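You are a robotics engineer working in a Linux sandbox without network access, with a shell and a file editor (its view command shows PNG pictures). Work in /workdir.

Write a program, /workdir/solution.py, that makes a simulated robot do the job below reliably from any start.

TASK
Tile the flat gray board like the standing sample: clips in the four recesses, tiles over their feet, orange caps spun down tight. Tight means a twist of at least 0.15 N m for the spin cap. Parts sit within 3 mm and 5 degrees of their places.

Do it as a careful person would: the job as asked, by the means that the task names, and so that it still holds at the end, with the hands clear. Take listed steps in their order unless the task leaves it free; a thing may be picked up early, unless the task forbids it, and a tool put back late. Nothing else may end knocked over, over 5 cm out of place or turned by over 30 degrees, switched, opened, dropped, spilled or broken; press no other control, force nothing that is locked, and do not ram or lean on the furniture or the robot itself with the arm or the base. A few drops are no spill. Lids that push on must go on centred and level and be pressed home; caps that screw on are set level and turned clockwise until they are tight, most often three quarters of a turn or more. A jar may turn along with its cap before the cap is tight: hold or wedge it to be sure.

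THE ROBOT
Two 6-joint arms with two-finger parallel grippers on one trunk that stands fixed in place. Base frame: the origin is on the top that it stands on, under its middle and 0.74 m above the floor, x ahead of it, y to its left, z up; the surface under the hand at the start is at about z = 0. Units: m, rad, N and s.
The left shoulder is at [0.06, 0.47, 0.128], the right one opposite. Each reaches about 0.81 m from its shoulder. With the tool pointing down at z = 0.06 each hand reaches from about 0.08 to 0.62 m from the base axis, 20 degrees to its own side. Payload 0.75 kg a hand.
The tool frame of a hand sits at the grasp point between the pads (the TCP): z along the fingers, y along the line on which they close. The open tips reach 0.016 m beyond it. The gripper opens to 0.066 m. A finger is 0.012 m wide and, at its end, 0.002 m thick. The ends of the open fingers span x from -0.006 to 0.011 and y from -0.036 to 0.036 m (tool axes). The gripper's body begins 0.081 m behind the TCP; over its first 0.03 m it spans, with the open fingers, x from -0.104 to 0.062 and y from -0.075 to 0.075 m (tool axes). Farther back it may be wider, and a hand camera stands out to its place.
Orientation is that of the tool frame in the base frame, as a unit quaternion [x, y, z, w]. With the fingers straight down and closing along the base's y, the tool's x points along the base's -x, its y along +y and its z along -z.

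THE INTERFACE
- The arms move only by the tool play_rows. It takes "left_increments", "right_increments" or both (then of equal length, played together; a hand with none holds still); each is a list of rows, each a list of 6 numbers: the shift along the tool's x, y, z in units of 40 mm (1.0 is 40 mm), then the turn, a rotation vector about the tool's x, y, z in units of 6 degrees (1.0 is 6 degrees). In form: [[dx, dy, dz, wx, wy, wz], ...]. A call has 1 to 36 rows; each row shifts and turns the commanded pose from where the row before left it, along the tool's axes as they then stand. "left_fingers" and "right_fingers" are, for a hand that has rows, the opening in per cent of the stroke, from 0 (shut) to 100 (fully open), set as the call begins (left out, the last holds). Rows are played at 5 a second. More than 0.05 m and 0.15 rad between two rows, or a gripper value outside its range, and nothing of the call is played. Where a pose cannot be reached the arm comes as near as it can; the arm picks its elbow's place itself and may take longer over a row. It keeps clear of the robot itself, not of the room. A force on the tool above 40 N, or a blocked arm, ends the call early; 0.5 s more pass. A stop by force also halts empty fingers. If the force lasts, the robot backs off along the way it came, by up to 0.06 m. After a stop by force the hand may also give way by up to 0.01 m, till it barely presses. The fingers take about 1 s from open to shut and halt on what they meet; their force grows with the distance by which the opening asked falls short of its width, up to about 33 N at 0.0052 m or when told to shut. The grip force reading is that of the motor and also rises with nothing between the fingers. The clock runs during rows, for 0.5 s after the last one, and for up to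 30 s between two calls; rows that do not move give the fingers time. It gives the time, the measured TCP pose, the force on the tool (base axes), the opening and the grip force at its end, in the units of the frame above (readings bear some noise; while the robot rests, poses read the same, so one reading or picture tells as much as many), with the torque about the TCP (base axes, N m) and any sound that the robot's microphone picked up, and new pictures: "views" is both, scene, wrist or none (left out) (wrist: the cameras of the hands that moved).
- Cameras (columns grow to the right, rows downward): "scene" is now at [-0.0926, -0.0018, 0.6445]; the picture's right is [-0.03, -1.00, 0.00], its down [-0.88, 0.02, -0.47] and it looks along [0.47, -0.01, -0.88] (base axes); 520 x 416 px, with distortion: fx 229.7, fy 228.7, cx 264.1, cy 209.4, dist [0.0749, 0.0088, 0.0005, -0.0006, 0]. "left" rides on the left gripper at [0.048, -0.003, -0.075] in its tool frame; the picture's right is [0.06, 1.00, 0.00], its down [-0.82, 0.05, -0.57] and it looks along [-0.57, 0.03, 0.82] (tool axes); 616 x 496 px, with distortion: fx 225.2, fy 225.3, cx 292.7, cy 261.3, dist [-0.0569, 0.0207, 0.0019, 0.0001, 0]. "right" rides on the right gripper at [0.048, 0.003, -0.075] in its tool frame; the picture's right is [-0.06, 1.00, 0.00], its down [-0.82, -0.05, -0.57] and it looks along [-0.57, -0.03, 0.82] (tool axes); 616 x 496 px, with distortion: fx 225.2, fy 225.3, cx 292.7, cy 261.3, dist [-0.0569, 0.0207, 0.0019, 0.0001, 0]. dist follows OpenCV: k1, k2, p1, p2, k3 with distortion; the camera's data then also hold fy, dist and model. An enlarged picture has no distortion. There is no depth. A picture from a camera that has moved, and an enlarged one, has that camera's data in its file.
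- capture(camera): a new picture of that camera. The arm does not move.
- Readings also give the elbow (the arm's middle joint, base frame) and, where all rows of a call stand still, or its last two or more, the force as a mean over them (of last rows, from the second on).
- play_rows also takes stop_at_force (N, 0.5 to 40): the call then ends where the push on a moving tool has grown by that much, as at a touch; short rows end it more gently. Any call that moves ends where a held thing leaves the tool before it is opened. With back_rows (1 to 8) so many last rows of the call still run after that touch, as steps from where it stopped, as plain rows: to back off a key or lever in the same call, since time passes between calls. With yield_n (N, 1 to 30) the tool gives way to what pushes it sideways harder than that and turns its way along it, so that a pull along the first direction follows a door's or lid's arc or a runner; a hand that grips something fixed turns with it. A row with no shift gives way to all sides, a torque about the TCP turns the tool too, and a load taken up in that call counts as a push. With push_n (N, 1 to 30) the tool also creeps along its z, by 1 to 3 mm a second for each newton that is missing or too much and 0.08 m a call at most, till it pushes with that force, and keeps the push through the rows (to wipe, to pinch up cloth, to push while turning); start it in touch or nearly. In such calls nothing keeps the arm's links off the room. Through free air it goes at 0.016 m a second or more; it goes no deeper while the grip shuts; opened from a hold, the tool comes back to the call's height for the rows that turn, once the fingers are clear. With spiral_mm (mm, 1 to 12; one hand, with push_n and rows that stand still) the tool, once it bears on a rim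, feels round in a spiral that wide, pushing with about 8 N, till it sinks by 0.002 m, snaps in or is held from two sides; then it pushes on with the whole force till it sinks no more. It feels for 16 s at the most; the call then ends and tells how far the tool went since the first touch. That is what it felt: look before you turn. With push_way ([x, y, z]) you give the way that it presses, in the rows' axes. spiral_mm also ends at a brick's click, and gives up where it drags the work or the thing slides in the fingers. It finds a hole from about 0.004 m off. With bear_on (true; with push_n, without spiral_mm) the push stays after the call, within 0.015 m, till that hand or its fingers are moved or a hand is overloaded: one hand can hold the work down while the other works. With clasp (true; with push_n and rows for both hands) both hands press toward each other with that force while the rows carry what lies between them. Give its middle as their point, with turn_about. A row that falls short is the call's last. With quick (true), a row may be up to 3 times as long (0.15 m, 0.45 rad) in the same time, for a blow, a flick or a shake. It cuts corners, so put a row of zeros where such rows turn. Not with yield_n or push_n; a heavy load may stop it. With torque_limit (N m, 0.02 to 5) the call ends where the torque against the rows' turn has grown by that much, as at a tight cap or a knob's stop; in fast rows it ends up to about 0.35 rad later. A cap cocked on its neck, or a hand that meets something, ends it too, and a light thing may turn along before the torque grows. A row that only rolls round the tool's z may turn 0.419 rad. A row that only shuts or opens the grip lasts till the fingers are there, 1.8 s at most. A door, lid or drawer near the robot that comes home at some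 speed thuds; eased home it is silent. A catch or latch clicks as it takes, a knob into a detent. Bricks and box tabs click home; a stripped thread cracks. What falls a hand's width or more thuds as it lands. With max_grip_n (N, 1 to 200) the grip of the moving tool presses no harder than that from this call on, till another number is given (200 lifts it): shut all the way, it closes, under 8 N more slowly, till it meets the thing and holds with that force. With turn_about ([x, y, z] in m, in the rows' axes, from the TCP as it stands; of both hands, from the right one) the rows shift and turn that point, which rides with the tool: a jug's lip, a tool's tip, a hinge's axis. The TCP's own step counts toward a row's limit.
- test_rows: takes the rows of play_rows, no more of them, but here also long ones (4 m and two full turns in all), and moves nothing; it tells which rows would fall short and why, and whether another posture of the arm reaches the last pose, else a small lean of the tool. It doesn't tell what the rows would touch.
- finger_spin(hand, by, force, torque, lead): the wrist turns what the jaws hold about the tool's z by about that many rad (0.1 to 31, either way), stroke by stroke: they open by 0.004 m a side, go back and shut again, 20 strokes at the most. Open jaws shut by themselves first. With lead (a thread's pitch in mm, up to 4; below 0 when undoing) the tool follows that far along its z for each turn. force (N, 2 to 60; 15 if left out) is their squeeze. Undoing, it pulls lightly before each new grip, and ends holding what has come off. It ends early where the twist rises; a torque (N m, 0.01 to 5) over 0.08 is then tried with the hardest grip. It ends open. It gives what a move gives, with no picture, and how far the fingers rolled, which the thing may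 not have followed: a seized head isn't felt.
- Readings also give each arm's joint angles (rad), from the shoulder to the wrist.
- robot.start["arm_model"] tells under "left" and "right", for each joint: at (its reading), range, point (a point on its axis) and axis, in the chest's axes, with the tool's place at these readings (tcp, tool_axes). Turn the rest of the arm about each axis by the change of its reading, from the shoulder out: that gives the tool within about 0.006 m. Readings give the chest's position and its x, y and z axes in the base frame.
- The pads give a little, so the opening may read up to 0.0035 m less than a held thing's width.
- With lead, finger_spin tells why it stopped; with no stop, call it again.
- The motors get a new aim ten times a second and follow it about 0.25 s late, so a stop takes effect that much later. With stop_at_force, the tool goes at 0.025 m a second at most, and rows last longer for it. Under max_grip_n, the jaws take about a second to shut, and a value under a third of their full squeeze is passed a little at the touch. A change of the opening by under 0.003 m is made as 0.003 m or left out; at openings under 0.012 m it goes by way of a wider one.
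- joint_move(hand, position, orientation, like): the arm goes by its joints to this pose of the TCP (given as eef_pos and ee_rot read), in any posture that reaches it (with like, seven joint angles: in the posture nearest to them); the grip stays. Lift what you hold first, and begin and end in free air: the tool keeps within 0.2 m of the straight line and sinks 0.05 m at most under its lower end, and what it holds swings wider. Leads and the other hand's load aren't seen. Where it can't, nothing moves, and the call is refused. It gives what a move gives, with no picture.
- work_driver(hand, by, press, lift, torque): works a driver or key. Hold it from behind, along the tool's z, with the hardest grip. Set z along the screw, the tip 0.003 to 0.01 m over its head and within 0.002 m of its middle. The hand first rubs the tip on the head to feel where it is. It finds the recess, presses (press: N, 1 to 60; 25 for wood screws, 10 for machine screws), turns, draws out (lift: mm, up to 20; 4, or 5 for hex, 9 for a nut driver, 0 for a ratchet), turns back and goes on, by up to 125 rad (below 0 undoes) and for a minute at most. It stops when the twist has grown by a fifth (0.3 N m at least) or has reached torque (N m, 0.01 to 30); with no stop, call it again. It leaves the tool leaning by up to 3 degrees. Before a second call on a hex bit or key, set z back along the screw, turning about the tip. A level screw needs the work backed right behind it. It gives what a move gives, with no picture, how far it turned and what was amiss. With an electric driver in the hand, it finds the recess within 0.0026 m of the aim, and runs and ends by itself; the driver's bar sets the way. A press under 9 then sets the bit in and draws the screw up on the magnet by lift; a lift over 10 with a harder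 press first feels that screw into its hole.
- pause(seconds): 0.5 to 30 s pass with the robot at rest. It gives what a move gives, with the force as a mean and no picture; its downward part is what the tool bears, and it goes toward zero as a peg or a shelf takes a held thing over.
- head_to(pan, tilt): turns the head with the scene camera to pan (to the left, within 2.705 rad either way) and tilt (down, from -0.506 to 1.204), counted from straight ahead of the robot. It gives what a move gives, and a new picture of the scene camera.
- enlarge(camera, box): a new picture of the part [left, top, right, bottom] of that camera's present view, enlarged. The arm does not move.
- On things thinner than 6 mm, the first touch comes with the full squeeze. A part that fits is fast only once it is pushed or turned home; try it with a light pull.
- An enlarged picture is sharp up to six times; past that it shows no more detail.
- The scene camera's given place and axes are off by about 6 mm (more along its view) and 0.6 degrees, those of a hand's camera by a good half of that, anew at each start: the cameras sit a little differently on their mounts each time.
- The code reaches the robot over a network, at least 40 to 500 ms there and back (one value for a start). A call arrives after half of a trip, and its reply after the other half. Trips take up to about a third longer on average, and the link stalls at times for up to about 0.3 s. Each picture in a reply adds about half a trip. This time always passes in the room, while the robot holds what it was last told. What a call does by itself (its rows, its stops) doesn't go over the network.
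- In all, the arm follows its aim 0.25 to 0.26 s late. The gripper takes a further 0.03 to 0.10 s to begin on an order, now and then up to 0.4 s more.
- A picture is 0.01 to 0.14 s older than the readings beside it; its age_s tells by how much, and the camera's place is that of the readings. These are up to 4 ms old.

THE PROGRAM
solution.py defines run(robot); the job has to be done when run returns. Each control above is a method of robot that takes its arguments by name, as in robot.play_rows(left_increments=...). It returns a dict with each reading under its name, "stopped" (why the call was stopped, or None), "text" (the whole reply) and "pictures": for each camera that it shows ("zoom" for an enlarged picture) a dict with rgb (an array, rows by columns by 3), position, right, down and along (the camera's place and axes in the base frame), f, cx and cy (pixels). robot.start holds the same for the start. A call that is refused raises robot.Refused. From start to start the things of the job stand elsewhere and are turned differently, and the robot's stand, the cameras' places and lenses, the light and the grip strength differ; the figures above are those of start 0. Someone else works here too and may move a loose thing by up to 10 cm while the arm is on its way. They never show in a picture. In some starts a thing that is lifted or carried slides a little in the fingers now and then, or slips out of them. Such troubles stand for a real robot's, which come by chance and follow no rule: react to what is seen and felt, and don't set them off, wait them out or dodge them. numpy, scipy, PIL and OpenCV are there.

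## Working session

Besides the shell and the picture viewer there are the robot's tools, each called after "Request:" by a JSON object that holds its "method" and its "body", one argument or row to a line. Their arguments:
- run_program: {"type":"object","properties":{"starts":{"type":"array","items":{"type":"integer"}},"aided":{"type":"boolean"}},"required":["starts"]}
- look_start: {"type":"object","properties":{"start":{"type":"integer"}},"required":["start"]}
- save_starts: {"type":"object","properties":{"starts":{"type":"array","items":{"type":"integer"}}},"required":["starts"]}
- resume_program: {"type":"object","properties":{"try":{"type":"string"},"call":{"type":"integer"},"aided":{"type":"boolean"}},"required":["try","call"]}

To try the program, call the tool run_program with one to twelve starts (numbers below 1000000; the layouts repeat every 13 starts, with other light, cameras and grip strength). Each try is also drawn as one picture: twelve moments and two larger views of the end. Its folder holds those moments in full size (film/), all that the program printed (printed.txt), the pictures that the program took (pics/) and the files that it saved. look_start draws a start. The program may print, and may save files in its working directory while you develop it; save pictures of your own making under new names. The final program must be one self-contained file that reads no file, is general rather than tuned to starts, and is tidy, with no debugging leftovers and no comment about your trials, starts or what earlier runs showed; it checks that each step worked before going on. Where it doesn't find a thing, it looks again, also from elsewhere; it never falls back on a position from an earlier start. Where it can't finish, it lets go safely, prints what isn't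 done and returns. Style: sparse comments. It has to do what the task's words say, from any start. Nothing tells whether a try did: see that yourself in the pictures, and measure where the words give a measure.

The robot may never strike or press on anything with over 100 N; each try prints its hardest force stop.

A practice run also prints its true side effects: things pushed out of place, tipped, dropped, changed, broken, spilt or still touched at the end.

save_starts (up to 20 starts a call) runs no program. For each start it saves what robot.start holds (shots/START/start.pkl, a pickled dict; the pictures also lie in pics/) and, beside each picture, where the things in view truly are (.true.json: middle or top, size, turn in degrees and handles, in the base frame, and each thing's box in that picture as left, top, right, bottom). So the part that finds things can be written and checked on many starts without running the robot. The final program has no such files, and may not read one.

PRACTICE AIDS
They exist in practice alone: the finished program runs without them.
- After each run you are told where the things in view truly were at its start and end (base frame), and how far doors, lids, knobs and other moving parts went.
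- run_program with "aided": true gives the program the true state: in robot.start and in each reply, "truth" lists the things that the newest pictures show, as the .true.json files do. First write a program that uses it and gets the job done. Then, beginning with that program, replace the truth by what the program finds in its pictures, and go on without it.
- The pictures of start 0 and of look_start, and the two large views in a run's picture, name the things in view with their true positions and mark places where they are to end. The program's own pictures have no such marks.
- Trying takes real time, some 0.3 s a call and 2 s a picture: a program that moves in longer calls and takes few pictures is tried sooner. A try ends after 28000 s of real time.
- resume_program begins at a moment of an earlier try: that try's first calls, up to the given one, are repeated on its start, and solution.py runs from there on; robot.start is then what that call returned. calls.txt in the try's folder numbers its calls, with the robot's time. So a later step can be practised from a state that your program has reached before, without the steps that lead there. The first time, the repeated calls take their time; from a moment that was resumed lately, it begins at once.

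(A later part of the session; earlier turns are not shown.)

Request:
{"method": "run_program", "body": {
  "starts": [1,6,10],
  "aided": true
}}

```text
start 1: the program ran to its end; ended at 594 s after 421 calls; force stops 0; side effects: none; picture: runs/021_start1/film.png
truly, at the start (base frame, m): red half tile middle [0.376, -0.382, 0.005], turned -105.0 degrees; yellow half tile middle [0.202, -0.225, 0.005], turned 10.0 degrees; white long tile middle [0.114, 0.221, 0.005], turned -115.0 degrees; white long tile middle [0.521, 0.301, 0.005], turned -118.0 degrees; leveling clip middle [0.373, -0.153, 0.022], turned -91.0 degrees; leveling clip middle [0.463, -0.083, 0.022], turned 103.0 degrees; leveling clip middle [0.317, -0.199, 0.022], turned 124.0 degrees; leveling clip middle [0.41, -0.199, 0.022], turned 118.0 degrees; spin cap middle [0.563, -0.229, 0.013], turned -165.0 degrees; spin cap middle [0.183, -0.034, 0.013], turned -14.0 degrees; spin cap middle [0.42, -0.262, 0.013], turned 47.0 degrees; spin cap middle [0.456, -0.481, 0.013], turned 101.0 degrees; green half tile middle [0.255, -0.315, 0.005], turned 0.0 degrees; grey long tile middle [0.325, 0.31, 0.005], turned -90.0 degrees
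truly, at the end (base frame, m): red half tile middle [0.319, 0.06, 0.021], turned 90.0 degrees; yellow half tile middle [0.32, -0.061, 0.021], turned 90.0 degrees; white long tile middle [0.381, 0.0, 0.021], turned -91.0 degrees; white long tile middle [0.259, -0.001, 0.021], turned 90.0 degrees; leveling clip middle [0.288, 0.069, 0.035], turned -90.0 degrees; leveling clip middle [0.289, -0.071, 0.035], turned -90.0 degrees; leveling clip middle [0.35, 0.07, 0.035], turned -94.0 degrees; leveling clip middle [0.35, -0.071, 0.035], turned 90.0 degrees; spin cap middle [0.563, -0.229, 0.013], turned -165.0 degrees; spin cap middle [0.35, 0.07, 0.039], turned -89.0 degrees; spin cap middle [0.364, -0.29, 0.016], turned -67.0 degrees; spin cap middle [0.431, -0.53, 0.013], turned 112.0 degrees; green half tile middle [0.255, -0.315, 0.005], turned 0.0 degrees; grey long tile middle [0.325, 0.31, 0.005], turned -90.0 degrees
c356 cap_clip no clear way for the right hand
c376 cap_clip no clear way for the right hand
c396 cap_clip no clear way for the right hand
c409 cap_clip a cap part is no longer in its place
left 3

start 6: the program ran to its end; ended at 1086 s after 613 calls; force stops 0; side effects: none; picture: runs/021_start6/film.png
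truly, at the start (base frame, m): red half tile middle [0.25, -0.489, 0.005], turned 64.0 degrees; yellow half tile middle [0.188, -0.184, 0.005], turned 127.0 degrees; white long tile middle [0.133, 0.216, 0.005], turned -82.0 degrees; white long tile middle [0.502, 0.281, 0.005], turned 136.0 degrees; leveling clip middle [0.456, -0.036, 0.022], turned -157.0 degrees; leveling clip middle [0.525, -0.497, 0.022], turned 124.0 degrees; leveling clip middle [0.321, -0.216, 0.022], turned -25.0 degrees; leveling clip middle [0.496, -0.365, 0.022], turned -86.0 degrees; spin cap middle [0.136, 0.04, 0.013], turned 72.0 degrees; spin cap middle [0.062, -0.304, 0.013], turned 63.0 degrees; spin cap middle [0.458, -0.102, 0.013], turned -56.0 degrees; spin cap middle [0.618, -0.271, 0.013], turned 148.0 degrees; green half tile middle [0.255, -0.315, 0.005], turned 0.0 degrees; grey long tile middle [0.325, 0.31, 0.005], turned -90.0 degrees
truly, at the end (base frame, m): red half tile middle [0.32, 0.062, 0.021], turned 90.0 degrees; yellow half tile middle [0.32, -0.058, 0.021], turned -89.0 degrees; white long tile middle [0.382, 0.0, 0.021], turned -90.0 degrees; white long tile middle [0.258, 0.001, 0.021], turned 90.0 degrees; leveling clip middle [0.289, -0.07, 0.035], turned 86.0 degrees; leveling clip middle [0.351, 0.07, 0.035], turned -93.0 degrees; leveling clip middle [0.29, 0.069, 0.035], turned 89.0 degrees; leveling clip middle [0.351, -0.069, 0.035], turned -91.0 degrees; spin cap middle [0.351, 0.07, 0.039], turned 51.0 degrees; spin cap middle [0.351, -0.069, 0.039], turned 26.0 degrees; spin cap middle [0.29, 0.069, 0.039], turned -9.0 degrees; spin cap middle [0.289, -0.07, 0.039], turned 179.0 degrees; grey long tile middle [0.325, 0.31, 0.005], turned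 -90.0 degrees; green half tile middle [0.255, -0.315, 0.005], turned 0.0 degrees
c338 cap_clip no clear way for the right hand
c358 cap_clip no clear way for the right hand
c373 cap_clip a cap part is no longer in its place
left 0

start 10: the program crashed; ended at 318 s after 219 calls; force stops 0; side effects: none; picture: runs/021_start10/film.png
truly, at the start (base frame, m): red half tile middle [0.254, -0.539, 0.005], turned 152.0 degrees; yellow half tile middle [0.156, -0.249, 0.005], turned -42.0 degrees; white long tile middle [0.151, 0.18, 0.005], turned -179.0 degrees; white long tile middle [0.511, 0.231, 0.005], turned -176.0 degrees; leveling clip middle [0.465, -0.056, 0.022], turned -141.0 degrees; leveling clip middle [0.52, -0.422, 0.022], turned -23.0 degrees; leveling clip middle [0.378, -0.509, 0.022], turned 113.0 degrees; leveling clip middle [0.372, -0.44, 0.022], turned 164.0 degrees; spin cap middle [0.443, -0.347, 0.013], turned 0.0 degrees; spin cap middle [0.513, -0.619, 0.013], turned 49.0 degrees; spin cap middle [0.416, -0.263, 0.013], turned -141.0 degrees; spin cap middle [0.522, -0.327, 0.013], turned 174.0 degrees; green half tile middle [0.255, -0.415, 0.005], turned 0.0 degrees; grey long tile middle [0.325, 0.21, 0.005], turned -90.0 degrees
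truly, at the end (base frame, m): red half tile middle [0.32, -0.039, 0.021], turned 90.0 degrees; yellow half tile middle [0.319, -0.161, 0.021], turned -90.0 degrees; white long tile middle [0.395, -0.101, 0.021], turned -90.0 degrees; white long tile middle [0.511, 0.231, 0.005], turned -176.0 degrees; leveling clip middle [0.288, -0.17, 0.035], turned -90.0 degrees; leveling clip middle [0.288, -0.031, 0.035], turned 90.0 degrees; leveling clip middle [0.352, -0.17, 0.035], turned -90.0 degrees; leveling clip middle [0.352, -0.03, 0.035], turned -90.0 degrees; spin cap middle [0.443, -0.347, 0.013], turned 0.0 degrees; spin cap middle [0.513, -0.619, 0.013], turned 49.0 degrees; spin cap middle [0.416, -0.263, 0.013], turned -141.0 degrees; spin cap middle [0.522, -0.327, 0.013], turned 174.0 degrees; green half tile middle [0.255, -0.415, 0.005], turned 0.0 degrees; grey long tile middle [0.325, 0.21, 0.005], turned -90.0 degrees
Traceback (most recent call last):
  File "solution.py", line 1516, in run
    w.work()
    ~~~~~~^^
  File "solution.py", line 1395, in work
    getattr(self, name)(*args)
    ~~~~~~~~~~~~~~~~~~~^^^^^^^
  File "solution.py", line 1258, in lay_long
    self.push_in(arm, part)
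    ~~~~~~~~~~~~^^^^^^^^^^^
  File "solution.py", line 1269, in push_in
    hand = next(T for T in leaning if arm.reaches(up(start @ T, 0.03), 0.1))
StopIteration
```

```bash
cd /workdir; grep -n -A28 "STEP cap_clip" runs/021_start6/log.txt | head -120 | cut -c1-170 | grep -v "TRUTH cap" | tail -75
```

```text
224-CHECKPOINT 349 588.1 cpu 28
225: STEP cap_clip [-0.031, 0.07]
226- fetch cap [ 298.16 -270.92    0.  ] right direct [-31.21  69.48  38.  ] lean -7 y -1 cost 1.7
227-#72 sight cap False [-0.77  0.14  0.93  0.31 -0.69  2.49] share 1.00 n 61 colour 0.88 seen 1.00 [0.24 0.15 0.83 0.18 0.22 7.1 ]
228-#73 sight cap False [ 0.05 -0.34 -0.32  0.27 -0.42  0.  ] share 1.00 n 61 colour 0.90 seen 1.00 [0.09 0.07 0.23 0.18 0.23 2.  ]
229-    grasp r c355 t 602.1 [ 294.26 -272.5    10.88] [-0.41  0.19 -0.02  0.34 -0.44  0.14] F [8.  3.  0.4] w 49.9 
230-#74 sight cap True [ 0.53  0.51  0.46 -0.11 -0.2   0.  ] share 1.00 n 51 colour 0.85 seen 0.86 [0.11 0.09 0.24 0.26 0.32 0.1 ]
231- TROUBLE no clear way for the right hand
232-CHECKPOINT 358 605.5 cpu 30
233- found cap [ 299.7  -268.75    0.  ] 0
234-CHECKPOINT 369 614.0 cpu 30
235: STEP cap_clip [-0.031, 0.07]
236- fetch cap [ 299.7  -268.75    0.  ] right direct [-31.21  69.48  38.  ] lean -7 y 0 cost 2.0
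237-#75 sight cap False [-0.54  0.06  1.2  -0.12 -0.92 -2.88] share 1.00 n 62 colour 0.89 seen 1.00 [0.32 0.06 0.91 0.13 0.21 6.68]
238-#76 sight cap False [ 0.  0.  0. -0. -0. -0.] share 0.00 n 0 colour 0.03 seen 1.00 [2.  2.  1.  0.5 0.5 2. ]
239- TROUBLE a cap part is no longer in its place
240-CHECKPOINT 373 625.4 cpu 31
241- found cap [ 334.91 -312.5     0.  ] 2
242-CHECKPOINT 384 633.7 cpu 31
243: STEP cap_clip [-0.031, 0.07]
244- fetch cap [ 138.16 -102.18   -0.  ] right direct [-31.21  69.48  38.  ] lean -14 y 0 cost 2.4
245-#77 sight cap False [-1.06  0.14  1.41 -0.06 -0.85 -0.12] share 0.97 n 60 colour 0.87 seen 1.00 [0.1  0.04 0.31 0.13 0.21 8.  ]
246-#78 sight cap False [ 0.24  0.08 -0.27 -0.   -0.6  -0.  ] share 0.89 n 55 colour 0.56 seen 1.00 [0.11 0.05 0.21 0.13 0.24 2.  ]
247-    grasp r c393 t 652.1 [ 133.61 -102.14   10.85] [-0.57 -0.4  -0.94 -0.03  0.22 -0.04] F [-1.8 -1.6 -1.3] w 49.6 
248-#79 sight cap True [ 0.99  0.08 -0.37 -0.54  0.14  0.  ] share 1.00 n 53 colour 0.68 seen 0.90 [0.1  0.07 0.17 0.18 0.32 0.1 ]
249-#80 sight cap True [ 0.    0.    0.01  0.02 -0.03  0.  ] share 1.00 n 53 colour 0.87 seen 0.90 [0.1  0.07 0.17 0.18 0.32 0.1 ]
250-#81 stem [-0.35  0.13  0.04 -0.    0.   -1.47] 0.6818181818181818 30
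251-    TRUTH clip [-31.  69.  35.] yaw 0 tilt 0 [0.013, 0.056] {}  est [-30.86  69.35  13.04] -1.3
252-    aligned r c403 t 665.0 [-30.82  68.91  61.44] [ 0.04 -0.45  0.44 -0.34  0.35 -0.21] F [-1.  -1.7 -1.7] w 26.6 
253-    sunk r c406 t 668.2 [-31.27  69.82  49.3 ] [-0.42  0.47  0.3   0.18  0.13  0.08] F [2.  4.9 0.9] w 26.6 
254-    aligned r c406 t 668.2 [-31.27  69.82  49.3 ] [-0.42  0.47  4.3   0.18  0.13  0.08] F [2.  4.9 0.9] w 26.6 
255-    sunk r c408 t 670.5 [-31.32  69.06  38.53] [-0.46 -0.3  -0.47  0.08  0.09  0.15] F [-0.9 -3.5  0.9] w 26.3 
256-#82 sight cap False [ 0.57 -0.31  0.37 -0.03 -0.84  0.  ] share 1.00 n 61 colour 0.88 seen 1.00 [0.09 0.06 0.32 0.16 0.25 0.1 ]
258-    ready l c420 t 695.0 [-30.21  69.31  51.97] [ 0.64 -0.05 -0.92  0.06 -0.2   0.04] F [-0.5  0.1  0.3] w 40.3 
259-    turned l c422 t 704.3 [-29.89  69.36  49.26]  F [-0.9  0.   1.9] w 26.1 
260-          2.4965628373811093 [0.1, 0.11, 0.04]
261-#83 sight cap False [ 0.27  0.2  -2.58  0.07  0.09  0.  ] share 1.00 n 60 colour 0.87 seen 1.00 [0.08 0.06 0.26 0.19 0.26 0.1 ]
263-    ready l c426 t 710.6 [-30.26  68.66  48.97] [ 0.59 -0.69 -1.35 -0.09 -0.03  0.2 ] F [ 1.3 -1.1 -0.7] w 40.1 
264-    turned l c428 t 720.1 [-29.01  68.75  46.48]  F [-1.6  0.6  2.5] w 27.5 
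265-          2.49001885920093 [0.22, 0.14, 0.01]
266-#84 sight cap False [-0.38 -0.6  -2.63  0.07 -0.06  0.  ] share 1.00 n 60 colour 0.87 seen 1.00 [0.08 0.06 0.26 0.19 0.26 0.1 ]
268-    ready l c432 t 726.3 [-30.65  69.38  45.55] [ 0.2   0.02 -2.14 -0.07  0.29  0.44] F [-0.5  0.3  0.8] w 40.5 
269-    turned l c434 t 736.0 [-29.56  68.74  42.67]  F [-0.6  0.5  6.8] w 26.0 
270-          2.4924203387168347 [0.16, 0.06, 0.05]
271-#85 sight cap False [-0.16 -0.37 -2.22 -0.06 -0.06  0.  ] share 1.00 n 60 colour 0.87 seen 1.00 [0.08 0.06 0.25 0.19 0.26 0.1 ]
--
291: STEP cap_clip [0.031, -0.07]
292- fetch cap [-291.43 -338.68   -0.  ] right direct [ 31.25 -70.59  38.  ] lean 14 y -3 cost 2.3
293-#89 sight cap False [ 0.18  0.58  1.39  0.65 -0.08  0.  ] share 1.00 n 62 colour 0.84 seen 1.00 [0.04 0.05 0.35 0.16 0.12 8.  ]
294-#90 sight cap False [-0.17  0.52  0.4   0.34  0.1   0.  ] share 1.00 n 59 colour 0.81 seen 1.00 [0.04 0.05 0.27 0.17 0.12 2.  ]
295-    grasp r c466 t 800.6 [-291.49 -341.18   13.41] [ 0.04 -0.48 -0.52  0.39  0.4   0.05] F [-0.6 -1.   1.9] w 50.3 
296-#91 sight cap True [ 0.13 -0.71 -0.51  0.16 -0.07 -0.  ] share 0.98 n 48 colour 0.83 seen 0.84 [0.07 0.05 0.3  0.22 0.19 0.1 ]
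297-#92 sight cap True [-0.05 -0.01  0.08 -0.02  0.11  0.  ] share 1.00 n 49 colour 0.87 seen 0.84 [0.08 0.05 0.3  0.22 0.19 0.1 ]
298-#93 stem [-0.85  0.69  0.07 -0.   -0.   -1.31] 0.7272727272727273 32
299-    TRUTH clip [ 30. -71.  35.] yaw 0 tilt 0 [0.013, 0.056] {}  est [ 30.4  -69.9   13.07] -1.5
300-    aligned r c479 t 819.8 [ 30.13 -69.64  63.64] [-0.27  0.25  2.64 -0.3   0.07 -0.17] F [-3.3 -4.1 -1.8] w 25.5 
301-    sunk r c480 t 821.2 [ 31.24 -67.76  56.96] [ 0.84  2.13  7.96  0.6  -0.31  0.  ] F [ 2.4  3.  11.6] w 25.5 
302-    aligned r c484 t 825.5 [ 29.73 -70.11  60.81] [-0.67 -0.21 -0.19 -0.29  0.5  -0.15] F [-4.7 -5.6 -1.6] w 25.5 
303-    sunk r c487 t 828.8 [ 30.18 -70.85  47.64] [-0.22 -0.95 -1.36 -0.04  0.13  0.11] F [2.  2.2 1.5] w 25.5 
304-    aligned r c487 t 828.8 [ 30.18 -70.85  47.64] [-0.22 -0.95  2.64 -0.04  0.13  0.11] F [2.  2.2 1.5] w 25.5 
305-    sunk r c488 t 830.0 [ 29.77 -71.28  39.1 ] [-0.64 -1.38  0.1  -0.5   0.26  0.17] F [-1.4 -1.9  5.9] w 25.6 
306-#94 sight cap False [-0.24  1.32 -0.07 -0.17  0.77 -0.  ] share 1.00 n 60 colour 0.74 seen 1.00 [0.07 0.07 0.32 0.21 0.22 0.1 ]
308-    ready r c497 t 844.8 [ 30.75 -70.35  52.17] [ 0.35 -0.45 -0.84 -0.31  0.16 -0.33] F [-3.  -1.5 -0.9] w 39.5 
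309-    turned r c499 t 854.1 [ 31.69 -68.26  49.97]  F [0.9 0.2 1.5] w 25.6 
310-          2.4958461342486706 [-0.21, 0.06, 0.08]
311-#95 sight cap False [ 0.68  1.58 -2.36 -0.2   0.24 -0.  ] share 1.00 n 61 colour 0.70 seen 1.00 [0.07 0.07 0.25 0.23 0.23 0.1 ]
313-    ready r c507 t 864.5 [ 30.92 -69.89  49.72] [ 0.52  0.01 -0.91 -0.27  0.53  0.02] F [0.1 0.9 0.2] w 39.6 
314-    turned r c509 t 873.8 [ 31.23 -69.69  46.97]  F [-0.3 -0.6  5.9] w 27.4 
315-          2.495395205224168 [-0.1, 0.04, 0.04]
316-#96 sight cap False [ 0.04 -0.11 -2.48  0.1   0.01  0.  ] share 1.00 n 60 colour 0.74 seen 1.00 [0.07 0.07 0.25 0.23 0.24 0.1 ]
318-    ready r c513 t 879.8 [ 30.42 -70.26  46.25] [ 0.02 -0.36 -1.91 -0.37  0.52  0.17] F [-0.9 -0.7  0.3] w 40.4 
319-    turned r c515 t 889.3 [ 31.41 -70.03  43.69]  F [ 0.9 -0.1  3.1] w 26.9 
--
341: STEP cap_clip [-0.031, -0.07]
342- fetch cap [ 334.91 -312.5     0.  ] right direct [-29.69 -69.21  38.  ] lean -14 y 0 cost 2.7
```

```bash
cd /workdir && grep -E "twist|!!|END|STEP|TROUBLE|fetch" runs/021_start6/log.txt runs/021_start1/log.txt -h | cut -c1-150
```

```text
 STEP seat_clip [0.031, 0.07]
 fetch clip [ 206.27 -498.42   -0.  ] right direct [31.3 70.  13.6] lean -14 y 0 cost 3.4
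 STEP seat_clip [-0.031, 0.07]
 fetch clip [   1.53 -216.14    0.  ] right direct [-31.3  70.   13.6] lean -7 y 0 cost 1.9
 STEP seat_clip [0.031, -0.07]
 fetch clip [ 176.66 -365.76   -0.  ] right direct [ 31.3 -70.   13.6] lean 0 y 0 cost 0.2
 STEP seat_clip [-0.031, -0.07]
 fetch clip [136.16 -35.94  -0.  ] right direct [-31.3 -70.   13.6] lean 7 y 0 cost 2.3
 STEP lay_half ['red', 0.061]
 fetch red [ -70.09 -488.57    0.  ] right direct [ 0.  60.6 16. ] lean -7 y 18 cost 3.0
 STEP lay_half ['yellow', -0.061]
 fetch yellow [-132.84 -184.11    0.  ] right direct [  0.78 -60.6   16.  ] lean 0 y -18 cost 1.9
 STEP lay_long ['white', 0.062]
 fetch white [-186.64  215.96    0.  ] left direct [74.05  0.   16.  ] lean -7 y 0 cost 2.9
 STEP lay_long ['white', -0.062]
 fetch white [181.28 280.64   0.  ] left direct [-73.71   0.    16.  ] lean 0 y 0 cost 1.5
 STEP cap_clip [0.031, 0.07]
 fetch cap [-184.     39.82    0.  ] left direct [31.21 69.34 38.  ] lean 0 y 3 cost 0.0
    !! c324 play_rows stopped in row 5 (left hand): the torque grew by the amount asked; the commanded pose is now the measured one ["left joints allo
         twist -2.081 lead 41.0 [-0.07, -0.11, 0.33] [ 0.2 -0.7 -2.6]
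 STEP cap_clip [-0.031, 0.07]
 fetch cap [-258.39 -303.64    0.  ] right direct [-31.21  69.48  38.  ] lean -7 y -3 cost 1.2
 TROUBLE no clear way for the right hand
 STEP cap_clip [-0.031, 0.07]
 fetch cap [ 298.16 -270.92    0.  ] right direct [-31.21  69.48  38.  ] lean -7 y -1 cost 1.7
 TROUBLE no clear way for the right hand
 STEP cap_clip [-0.031, 0.07]
 fetch cap [ 299.7  -268.75    0.  ] right direct [-31.21  69.48  38.  ] lean -7 y 0 cost 2.0
 TROUBLE a cap part is no longer in its place
 STEP cap_clip [-0.031, 0.07]
 fetch cap [ 138.16 -102.18   -0.  ] right direct [-31.21  69.48  38.  ] lean -14 y 0 cost 2.4
    !! c454 play_rows stopped in row 6 (left hand): the torque grew by the amount asked; the commanded pose is now the measured one ["left joints allo
         twist -1.966 lead 54.5 [-0.08, -0.12, 0.36] [-0.2  0.8  0.7]
 STEP cap_clip [0.031, -0.07]
 fetch cap [-291.43 -338.68   -0.  ] right direct [ 31.25 -70.59  38.  ] lean 14 y -3 cost 2.3
    !! c536 play_rows stopped in row 5 (right hand): the torque grew by the amount asked; the commanded pose is now the measured one ["right joints al
         twist -2.066 lead 44.0 [0.02, 0.03, 0.31] [ 0.5 -0.4  2. ]
 STEP cap_clip [-0.031, -0.07]
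 fetch cap [ 334.91 -312.5     0.  ] right direct [-29.69 -69.21  38.  ] lean -14 y 0 cost 2.7
    !! c605 play_rows stopped in row 7 (right hand): the torque grew by the amount asked; the commanded pose is now the measured one ["right joints al
         twist -1.696 lead 55.6 [0.0, 0.01, 0.23] [-0.4 -0.5 -0.1]
         twist -1.694 lead 56.0 [0.03, 0.02, 0.22] [ 1.   0.  -0.4]
         twist -1.690 lead 54.1 [-0.1, 0.06, 0.25] [-0.2  0.7  0.5]
 END red[0, 62, 21] y0 t0 yellow[0, -58, 21] y1 t0 white[62, 0, 21] y0 t0 white[-62, 1, 21] y0 t0 clip[-31, -70, 35] y-4 t0 clip[31, 70, 35] y-3 t0 cl
 STEP seat_clip [0.031, 0.07]
 fetch clip [  -2.16 -199.24   -0.  ] right direct [31.3 70.  13.6] lean 14 y 0 cost 3.8
 STEP seat_clip [-0.031, 0.07]
 fetch clip [  53.9  -152.58   -0.  ] right direct [-31.3  70.   13.6] lean -7 y 0 cost 2.2
 STEP seat_clip [0.031, -0.07]
 fetch clip [  90.32 -199.53   -0.  ] right direct [ 31.3 -70.   13.6] lean 0 y 0 cost 0.2
 STEP seat_clip [-0.031, -0.07]
 fetch clip [143.28 -83.52  -0.  ] right relay [20.  0. 16.] lean 0 y 0 cost 5.1
 fetch clip [19.28 -1.17 16.  ] right direct [-31.3 -70.   13.6] lean 0 y 0 cost 0.1
 STEP lay_half ['red', 0.061]
 fetch red [  55.62 -381.61    0.  ] right direct [-0.14 60.6  16.  ] lean 0 y -18 cost 3.1
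 STEP lay_half ['yellow', -0.061]
 fetch yellow [-118.42 -225.42    0.  ] right direct [  0.03 -60.6   16.  ] lean 0 y -18 cost 1.6
 STEP lay_long ['white', 0.062]
 fetch white [-206.2   221.41    0.  ] left direct [73.12  0.   16.  ] lean -7 y 0 cost 2.7
 STEP lay_long ['white', -0.062]
 fetch white [200.17 301.32   0.  ] left direct [-73.23   0.    16.  ] lean 0 y 0 cost 1.6
 STEP cap_clip [0.031, 0.07]
 fetch cap [-136.73  -33.7     0.  ] left direct [30.55 71.24 38.  ] lean 0 y 0 cost 0.2
    !! c342 play_rows stopped in row 6 (left hand): the torque grew by the amount asked; the commanded pose is now the measured one ["left joints allo
         twist -1.814 lead 42.6 [0.05, 0.07, 0.27] [-0.1 -0.1 -0.5]
 STEP cap_clip [-0.031, 0.07]
 fetch cap [ 100.07 -261.91    0.  ] right direct [-30.82  68.72  38.  ] lean -7 y -1 cost 1.4
 TROUBLE no clear way for the right hand
 STEP cap_clip [-0.031, 0.07]
 fetch cap [ 135.74 -481.24    0.  ] right direct [-30.82  68.72  38.  ] lean -7 y 0 cost 1.4
 TROUBLE no clear way for the right hand
 STEP cap_clip [-0.031, 0.07]
 fetch cap [  98.42 -255.31    0.  ] right direct [-30.82  68.72  38.  ] lean -7 y -1 cost 1.4
 TROUBLE no clear way for the right hand
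 STEP cap_clip [-0.031, 0.07]
 fetch cap [  31.01 -289.49   -0.  ] right direct [-30.82  68.72  38.  ] lean -7 y -1 cost 1.4
 TROUBLE a cap part is no longer in its place
 END red[-1, 60, 21] y0 t0 yellow[0, -61, 21] y0 t0 white[61, 0, 21] y-1 t0 white[-61, -1, 21] y0 t0 clip[-32, 69, 35] y0 t0 clip[-31, -71, 35] y0 t0 
```

```bash
cd /workdir && for r in 021_start6 021_start1 021_start10; do echo $r; grep -E "TRUTH (red|yel|white)|lengthwise|STEP lay" runs/$r/log.txt | cut -c1-150 | sed 's/\[0.016, 0.026\]//; s/  */ /g'; done | head -75
```

```text
021_start6
 STEP lay_half ['red', 0.061]
#26 lengthwise [-0. -0.7 0. -0. 0. 0. ] y 60.02 share 0.62 n 30
 TRUTH red [-1. 60. 31.] yaw 0 tilt 0 [0.026, 0.036] {} est [-0.76 59.32 27.33] -0.4
#28 lengthwise [ 0. -0.94 0. -0. 0. 0. ] y 61.60 share 1.00 n 48
 TRUTH red [ 1. 62. 21.] yaw 0 tilt 0 {} est [ 1.05 61.6 16. ] 0.3
 STEP lay_half ['yellow', -0.061]
#34 lengthwise [ 0. -0.44 0. 0. -0. 0. ] y -56.87 share 1.00 n 48
 TRUTH yellow [ -1. -57. 24.] yaw 0 tilt 1 [0.018, 0.031] {} est [ -0.57 -56.87 19.81] -0.0
#36 lengthwise [-0. -0.46 0. 0. -0. -0. ] y -59.54 share 1.00 n 48
 TRUTH yellow [ -1. -60. 21.] yaw 0 tilt 0 {} est [ -0.71 -59.54 16. ] -0.1
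 STEP lay_long ['white', 0.062]
#42 lengthwise [-0. -1.81 0. -0. -0. -0. ] y -1.28 share 1.00 n 48
 TRUTH white [75. -1. 27.] yaw 0 tilt 0 [0.021, 0.033] {} est [74.38 -1.28 22.54] 0.3
#44 lengthwise [-0. -0.67 0. 0. 0. -0. ] y 0.49 share 1.00 n 48
 TRUTH white [74. 0. 21.] yaw 0 tilt 0 {} est [73.69 0.49 16. ] -0.3
#46 lengthwise [-0. -0.58 0. 0. 0. 0. ] y -0.03 share 1.00 n 48
 TRUTH white [61. 0. 21.] yaw 0 tilt 0 {} est [61.04 -0.03 16. ] -0.1
 STEP lay_long ['white', -0.062]
#52 lengthwise [ 0. -0.64 0. 0. -0. 0. ] y -1.06 share 1.00 n 48
 TRUTH white [-74. -1. 28.] yaw 0 tilt 0 [0.023, 0.033] {} est [-73.69 -1.06 23.7 ] -0.3
#54 lengthwise [ 0. -1.56 0. 0. 0. 0. ] y 0.90 share 1.00 n 48
 TRUTH white [-74. 1. 21.] yaw 0 tilt 0 {} est [-73.97 0.9 16. ] -0.2
#56 lengthwise [ 0. -0.9 0. 0. 0. 0. ] y 0.54 share 1.00 n 48
 TRUTH white [-61. 1. 21.] yaw 0 tilt 0 {} est [-60.83 0.54 16. ] -0.2
021_start1
 STEP lay_half ['red', 0.061]
#30 lengthwise [ 0. 0.39 0. 0. 0. -0. ] y 61.48 share 0.50 n 24
 TRUTH red [-2. 61. 31.] yaw 0 tilt 1 [0.025, 0.037] {} est [-1.27 61.09 25.34] -0.1
#32 lengthwise [-0. 0.39 0. 0. 0. -0. ] y 59.61 share 0.88 n 42
 TRUTH red [-1. 59. 21.] yaw 0 tilt 0 {} est [-0.23 59.61 16. ] 0.4
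 STEP lay_half ['yellow', -0.061]
#38 lengthwise [ 0. -0.38 0. 0. -0. 0. ] y -59.83 share 0.94 n 45
 TRUTH yellow [ 0. -60. 31.] yaw 0 tilt 1 [0.025, 0.037] {} est [ 0.61 -59.83 26.05] -0.4
#40 lengthwise [ 0. -0.6 0. 0. -0. -0. ] y -61.39 share 1.00 n 48
 TRUTH yellow [ 0. -61. 21.] yaw 0 tilt 0 {} est [ 0.12 -61.39 16. ] 0.1
 STEP lay_long ['white', 0.062]
#46 lengthwise [-0. 0.35 0. 0. 0. 0. ] y -1.32 share 1.00 n 48
 TRUTH white [73. -1. 31.] yaw 0 tilt 0 [0.025, 0.037] {} est [72.7 -1.32 26.13] -0.1
#48 lengthwise [0. 0.71 0. 0. 0. 0. ] y -0.20 share 1.00 n 48
 TRUTH white [72. 0. 21.] yaw 0 tilt 0 {} est [72.14 -0.2 16. ] -0.0
#50 lengthwise [-0. 0.7 0. 0. -0. 0. ] y -0.42 share 1.00 n 48
 TRUTH white [60. 0. 21.] yaw 0 tilt 0 {} est [60.32 -0.42 16. ] 0.4
 STEP lay_long ['white', -0.062]
#56 lengthwise [ 0. -0.98 0. -0. 0. 0. ] y -0.26 share 1.00 n 48
 TRUTH white [-73. 0. 29.] yaw 0 tilt 0 [0.024, 0.034] {} est [-73.32 -0.26 24.81] -0.3
#58 lengthwise [ 0. -0.55 0. -0. 0. 0. ] y -0.07 share 1.00 n 48
 TRUTH white [-73. 0. 21.] yaw 0 tilt 0 {} est [-72.46 -0.07 16. ] -0.0
#60 lengthwise [ 0. -0.7 0. -0. -0. 0. ] y -0.55 share 1.00 n 48
 TRUTH white [-61. -1. 21.] yaw 0 tilt 0 {} est [-61.28 -0.55 16. ] 0.3
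021_start10
 STEP lay_half ['red', 0.061]
#26 lengthwise [ 0. 1.48 0. -0. -0. 0. ] y 63.89 share 0.62 n 30
 TRUTH red [-1. 61. 28.] yaw 0 tilt 0 [0.023, 0.033] {} est [-0.27 62.41 23.82] -0.4
#28 lengthwise [-0. -1.6 0. -0. 0. 0. ] y 59.23 share 0.83 n 40
 TRUTH red [ 0. 59. 21.] yaw 1 tilt 0 {} est [ 0.86 59.23 16. ] 0.7
 STEP lay_half ['yellow', -0.061]
#34 lengthwise [-0. 0.49 0. -0. 0. 0. ] y -58.80 share 1.00 n 48
 TRUTH yellow [ -1. -59. 27.] yaw 0 tilt 2 [0.019, 0.034] {} est [ -0.16 -58.8 22.24] -0.4
#36 lengthwise [-0. 0.52 0. -0. 0. -0. ] y -60.79 share 1.00 n 48
 TRUTH yellow [ -1. -61. 21.] yaw 0 tilt 0 {} est [ -0.74 -60.79 16. ] -0.3
 STEP lay_long ['white', 0.062]
#42 lengthwise [ 0. -1.36 0. 0. 0. -0. ] y 1.53 share 1.00 n 48
 TRUTH white [74. 1. 28.] yaw 0 tilt 0 [0.022, 0.033] {} est [73.87 1.53 23.62] 0.3
#44 lengthwise [-0. -0.22 0. 0. -0. 0. ] y -0.71 share 1.00 n 48
 TRUTH white [75. -1. 21.] yaw 0 tilt 0 {} est [74.75 -0.71 16. ] 0.2
```

```bash
cd /workdir && for r in 021_start6 021_start10; do echo $r; awk '/STEP lay_half/{f=1} /STEP lay_long/{f=0} f' runs/$r/log.txt | grep -E "aligned|sunk|TRUTH|sight" | cut -c1-140 | sed 's/\[0.016, 0.026\]//; s/  */ /g; s/colour.*//'; done | head -75
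```

```text
021_start6
#21 sight red False [ 0.42 0.31 -0.95 -0.55 -0.23 0.21] share 1.00 n 118 
#22 sight red False [ 0.42 0.22 0.91 0.72 -0.12 -0.07] share 0.96 n 113 
#23 sight red True [ 0.05 0.55 -0.22 -0.18 0.14 0. ] share 1.00 n 106 
#24 sight red True [ 0.03 -0.01 -0. 0.02 0.08 -0.08] share 0.98 n 103 
 aligned r c130 t 264.2 [-0.46 61.47 58.57] [-0.46 0.87 -1.93 -0.29 0.32 0. ] F [ 0.8 1.8 -0.7] w 57.5 
 sunk r c131 t 265.5 [-0.44 57.93 44.6 ] [-0.44 -2.67 -5.4 -0.86 0.25 0.03] F [ 4.2 7.6 -1.3] w 57.5 
 aligned r c138 t 273.4 [-0.57 59.6 26.68] [-0.57 -1. 1.68 0.13 -0.04 -0.04] F [-1.9 -2.7 -1.6] w 57.5 
#25 sight red True [ 0.19 0.28 0.65 0.59 0.23 -0.37] share 0.97 n 84 
 TRUTH red [-1. 60. 31.] yaw 0 tilt 0 [0.026, 0.036] {} est [-0.76 59.32 27.33] -0.4
 aligned r c147 t 281.9 [-0.29 60.46 26.15] [-0.3 -0.14 1.15 0.02 -0.46 0.09] F [ 0.2 -0.9 -2.1] w 57.5 
 sunk r c150 t 285.3 [ 0.96 60.83 17.19] [ 0.96 0.23 1.19 0.34 -0.1 -0.08] F [1.7 2.8 5.7] w 57.6 
#27 sight red False [-0.09 0.17 -0.78 0.06 -0.07 0.36] share 0.87 n 87 
 TRUTH red [ 1. 62. 21.] yaw 0 tilt 0 {} est [ 1.05 61.6 16. ] 0.3
#29 sight yellow False [ 0.02 -0.35 -0.48 -0.19 -0.02 -0.05] share 0.98 n 116 
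#30 sight yellow False [-0.39 0.81 0.66 0.12 0.02 0.33] share 1.00 n 97 
#31 sight yellow True [ 0.26 -0.36 -0.6 -0.09 -0.03 -0.31] share 0.99 n 79 
#32 sight yellow True [-1.01 3.37 2.72 -0.59 -0.07 0.17] share 0.97 n 76 
 aligned r c171 t 316.5 [ 1.31 -60.42 61.55] [ 0.53 0.18 1.05 -0.21 0.04 -0.08] F [-0.5 -1. -1.3] w 57.5 
 sunk r c172 t 317.8 [ 1.26 -60.58 49.99] [ 0.48 0.02 -0.01 0.04 -0.18 0.03] F [0.8 0.8 0.7] w 57.5 
 aligned r c173 t 319.4 [ 0.31 -60.34 23.27] [-0.47 0.26 -1.73 -0.1 0.19 0.11] F [1.3 0.6 1.1] w 57.6 
#33 sight yellow True [ 0.86 -3.04 -3.47 -2.4 -0.1 -0.1 ] share 0.95 n 62 
 TRUTH yellow [ -1. -57. 24.] yaw 0 tilt 1 [0.018, 0.031] {} est [ -0.57 -56.87 19.81] -0.0
 aligned r c177 t 322.5 [ 0.3 -60.45 22.74] [-0.47 0.15 -2.26 -0.35 -0.17 -0.07] F [-0.2 0. -2. ] w 57.5 
 sunk r c179 t 324.7 [ -0.73 -59.7 16.15] [-1.51 0.9 0.15 0.06 -0.07 0.07] F [3. 4. 6.4] w 57.6 
#35 sight yellow False [-0.02 0.3 -0.25 -0.32 0. -0.15] share 0.80 n 80 
 TRUTH yellow [ -1. -60. 21.] yaw 0 tilt 0 {} est [ -0.71 -59.54 16. ] -0.1
021_start10
#21 sight red False [ 0.21 2.42 -1.35 -1.22 -0.25 0.08] share 1.00 n 118 
#22 sight red False [-0.29 -0.39 0.37 0.39 -0.14 0.06] share 0.96 n 93 
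#23 sight red True [ 0.1 0.53 -0.08 0.18 -0.04 0.17] share 0.85 n 69 
#24 sight red True [-0.06 0.08 0.82 0.84 0.12 -0.17] share 1.00 n 81 
 aligned r c136 t 232.8 [ 0.95 60.48 61.57] [ 0.58 -0.12 1.07 0.74 -0.07 -0.38] F [ 0.5 1. -0.6] w 57.4 
 sunk r c137 t 234.1 [ 0.55 60.39 49.93] [ 0.18 -0.21 -0.07 0.24 0.41 -0.18] F [ 0.7 0.3 -0.7] w 57.4 
 aligned r c138 t 235.5 [-0.19 60.94 23.64] [-0.56 0.34 -1.36 -0.19 -0.21 0.12] F [ 0.9 0.9 -0.2] w 57.4 
#25 sight red True [-0.07 1.47 0.18 -1.46 0.11 -0.53] share 0.95 n 61 
 TRUTH red [-1. 61. 28.] yaw 0 tilt 0 [0.023, 0.033] {} est [-0.27 62.41 23.82] -0.4
 aligned r c144 t 239.1 [-0.13 59.98 24.05] [-0.5 -0.62 -0.95 0.32 0.21 0.13] F [ 0.5 0. -1.3] w 57.4 
 sunk r c149 t 243.6 [ 0.91 60.96 16.66] [ 0.54 0.36 0.66 0.5 -0.1 0.17] F [1.8 0.9 4.6] w 57.4 
#27 sight red False [-0.06 -0.13 -0.39 -0.25 -0.01 0.55] share 0.74 n 74 
 TRUTH red [ 0. 59. 21.] yaw 1 tilt 0 {} est [ 0.86 59.23 16. ] 0.7
#29 sight yellow False [ 0.52 0.45 0.09 0.05 -0.04 0.11] share 1.00 n 118 
#30 sight yellow False [ 0.31 -0.09 -0.66 0.11 0.08 -0.03] share 1.00 n 97 
#31 sight yellow True [-0.11 0.37 -1.82 2.8 0.01 0.11] share 1.00 n 83 
#32 sight yellow True [-0.12 -1.83 0.91 1.69 0.01 0.44] share 0.87 n 69 
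 aligned r c170 t 269.5 [ 0.55 -60.16 60.76] [ 0.42 0.44 0.26 -0.35 0.82 0.02] F [ 0. -1.3 -1.6] w 57.4 
 sunk r c172 t 271.4 [ -0.26 -60.95 48.53] [-0.39 -0.35 -1.47 -0.05 -0.05 -0.09] F [ 0.9 1. -0.8] w 57.4 
 aligned r c176 t 275.1 [ -0.47 -60.46 22.71] [-0.61 0.14 -2.29 -0.77 0.72 0.22] F [-1.4 -2.5 -0.4] w 57.4 
#33 sight yellow True [ 0.32 1.18 -0.43 -1.26 -0.07 -0.68] share 1.00 n 66 
 TRUTH yellow [ -1. -59. 27.] yaw 0 tilt 2 [0.019, 0.034] {} est [ -0.16 -58.8 22.24] -0.4
 aligned r c181 t 278.1 [ -0.03 -60.45 23.13] [-0.16 0.15 -1.87 0.06 0.08 0.2 ] F [ 2.4 1.7 -2.3] w 57.4 
 sunk r c183 t 279.7 [ -0.77 -61.1 16.49] [-0.9 -0.5 0.49 -0.17 0.16 -0.1 ] F [-2.5 -2.9 0.8] w 57.4 
#35 sight yellow False [ 0.02 -0.21 -0.04 0.34 0.04 -0.16] share 0.96 n 96 
 TRUTH yellow [ -1. -61. 21.] yaw 0 tilt 0 {} est [ -0.74 -60.79 16. ] -0.3
```

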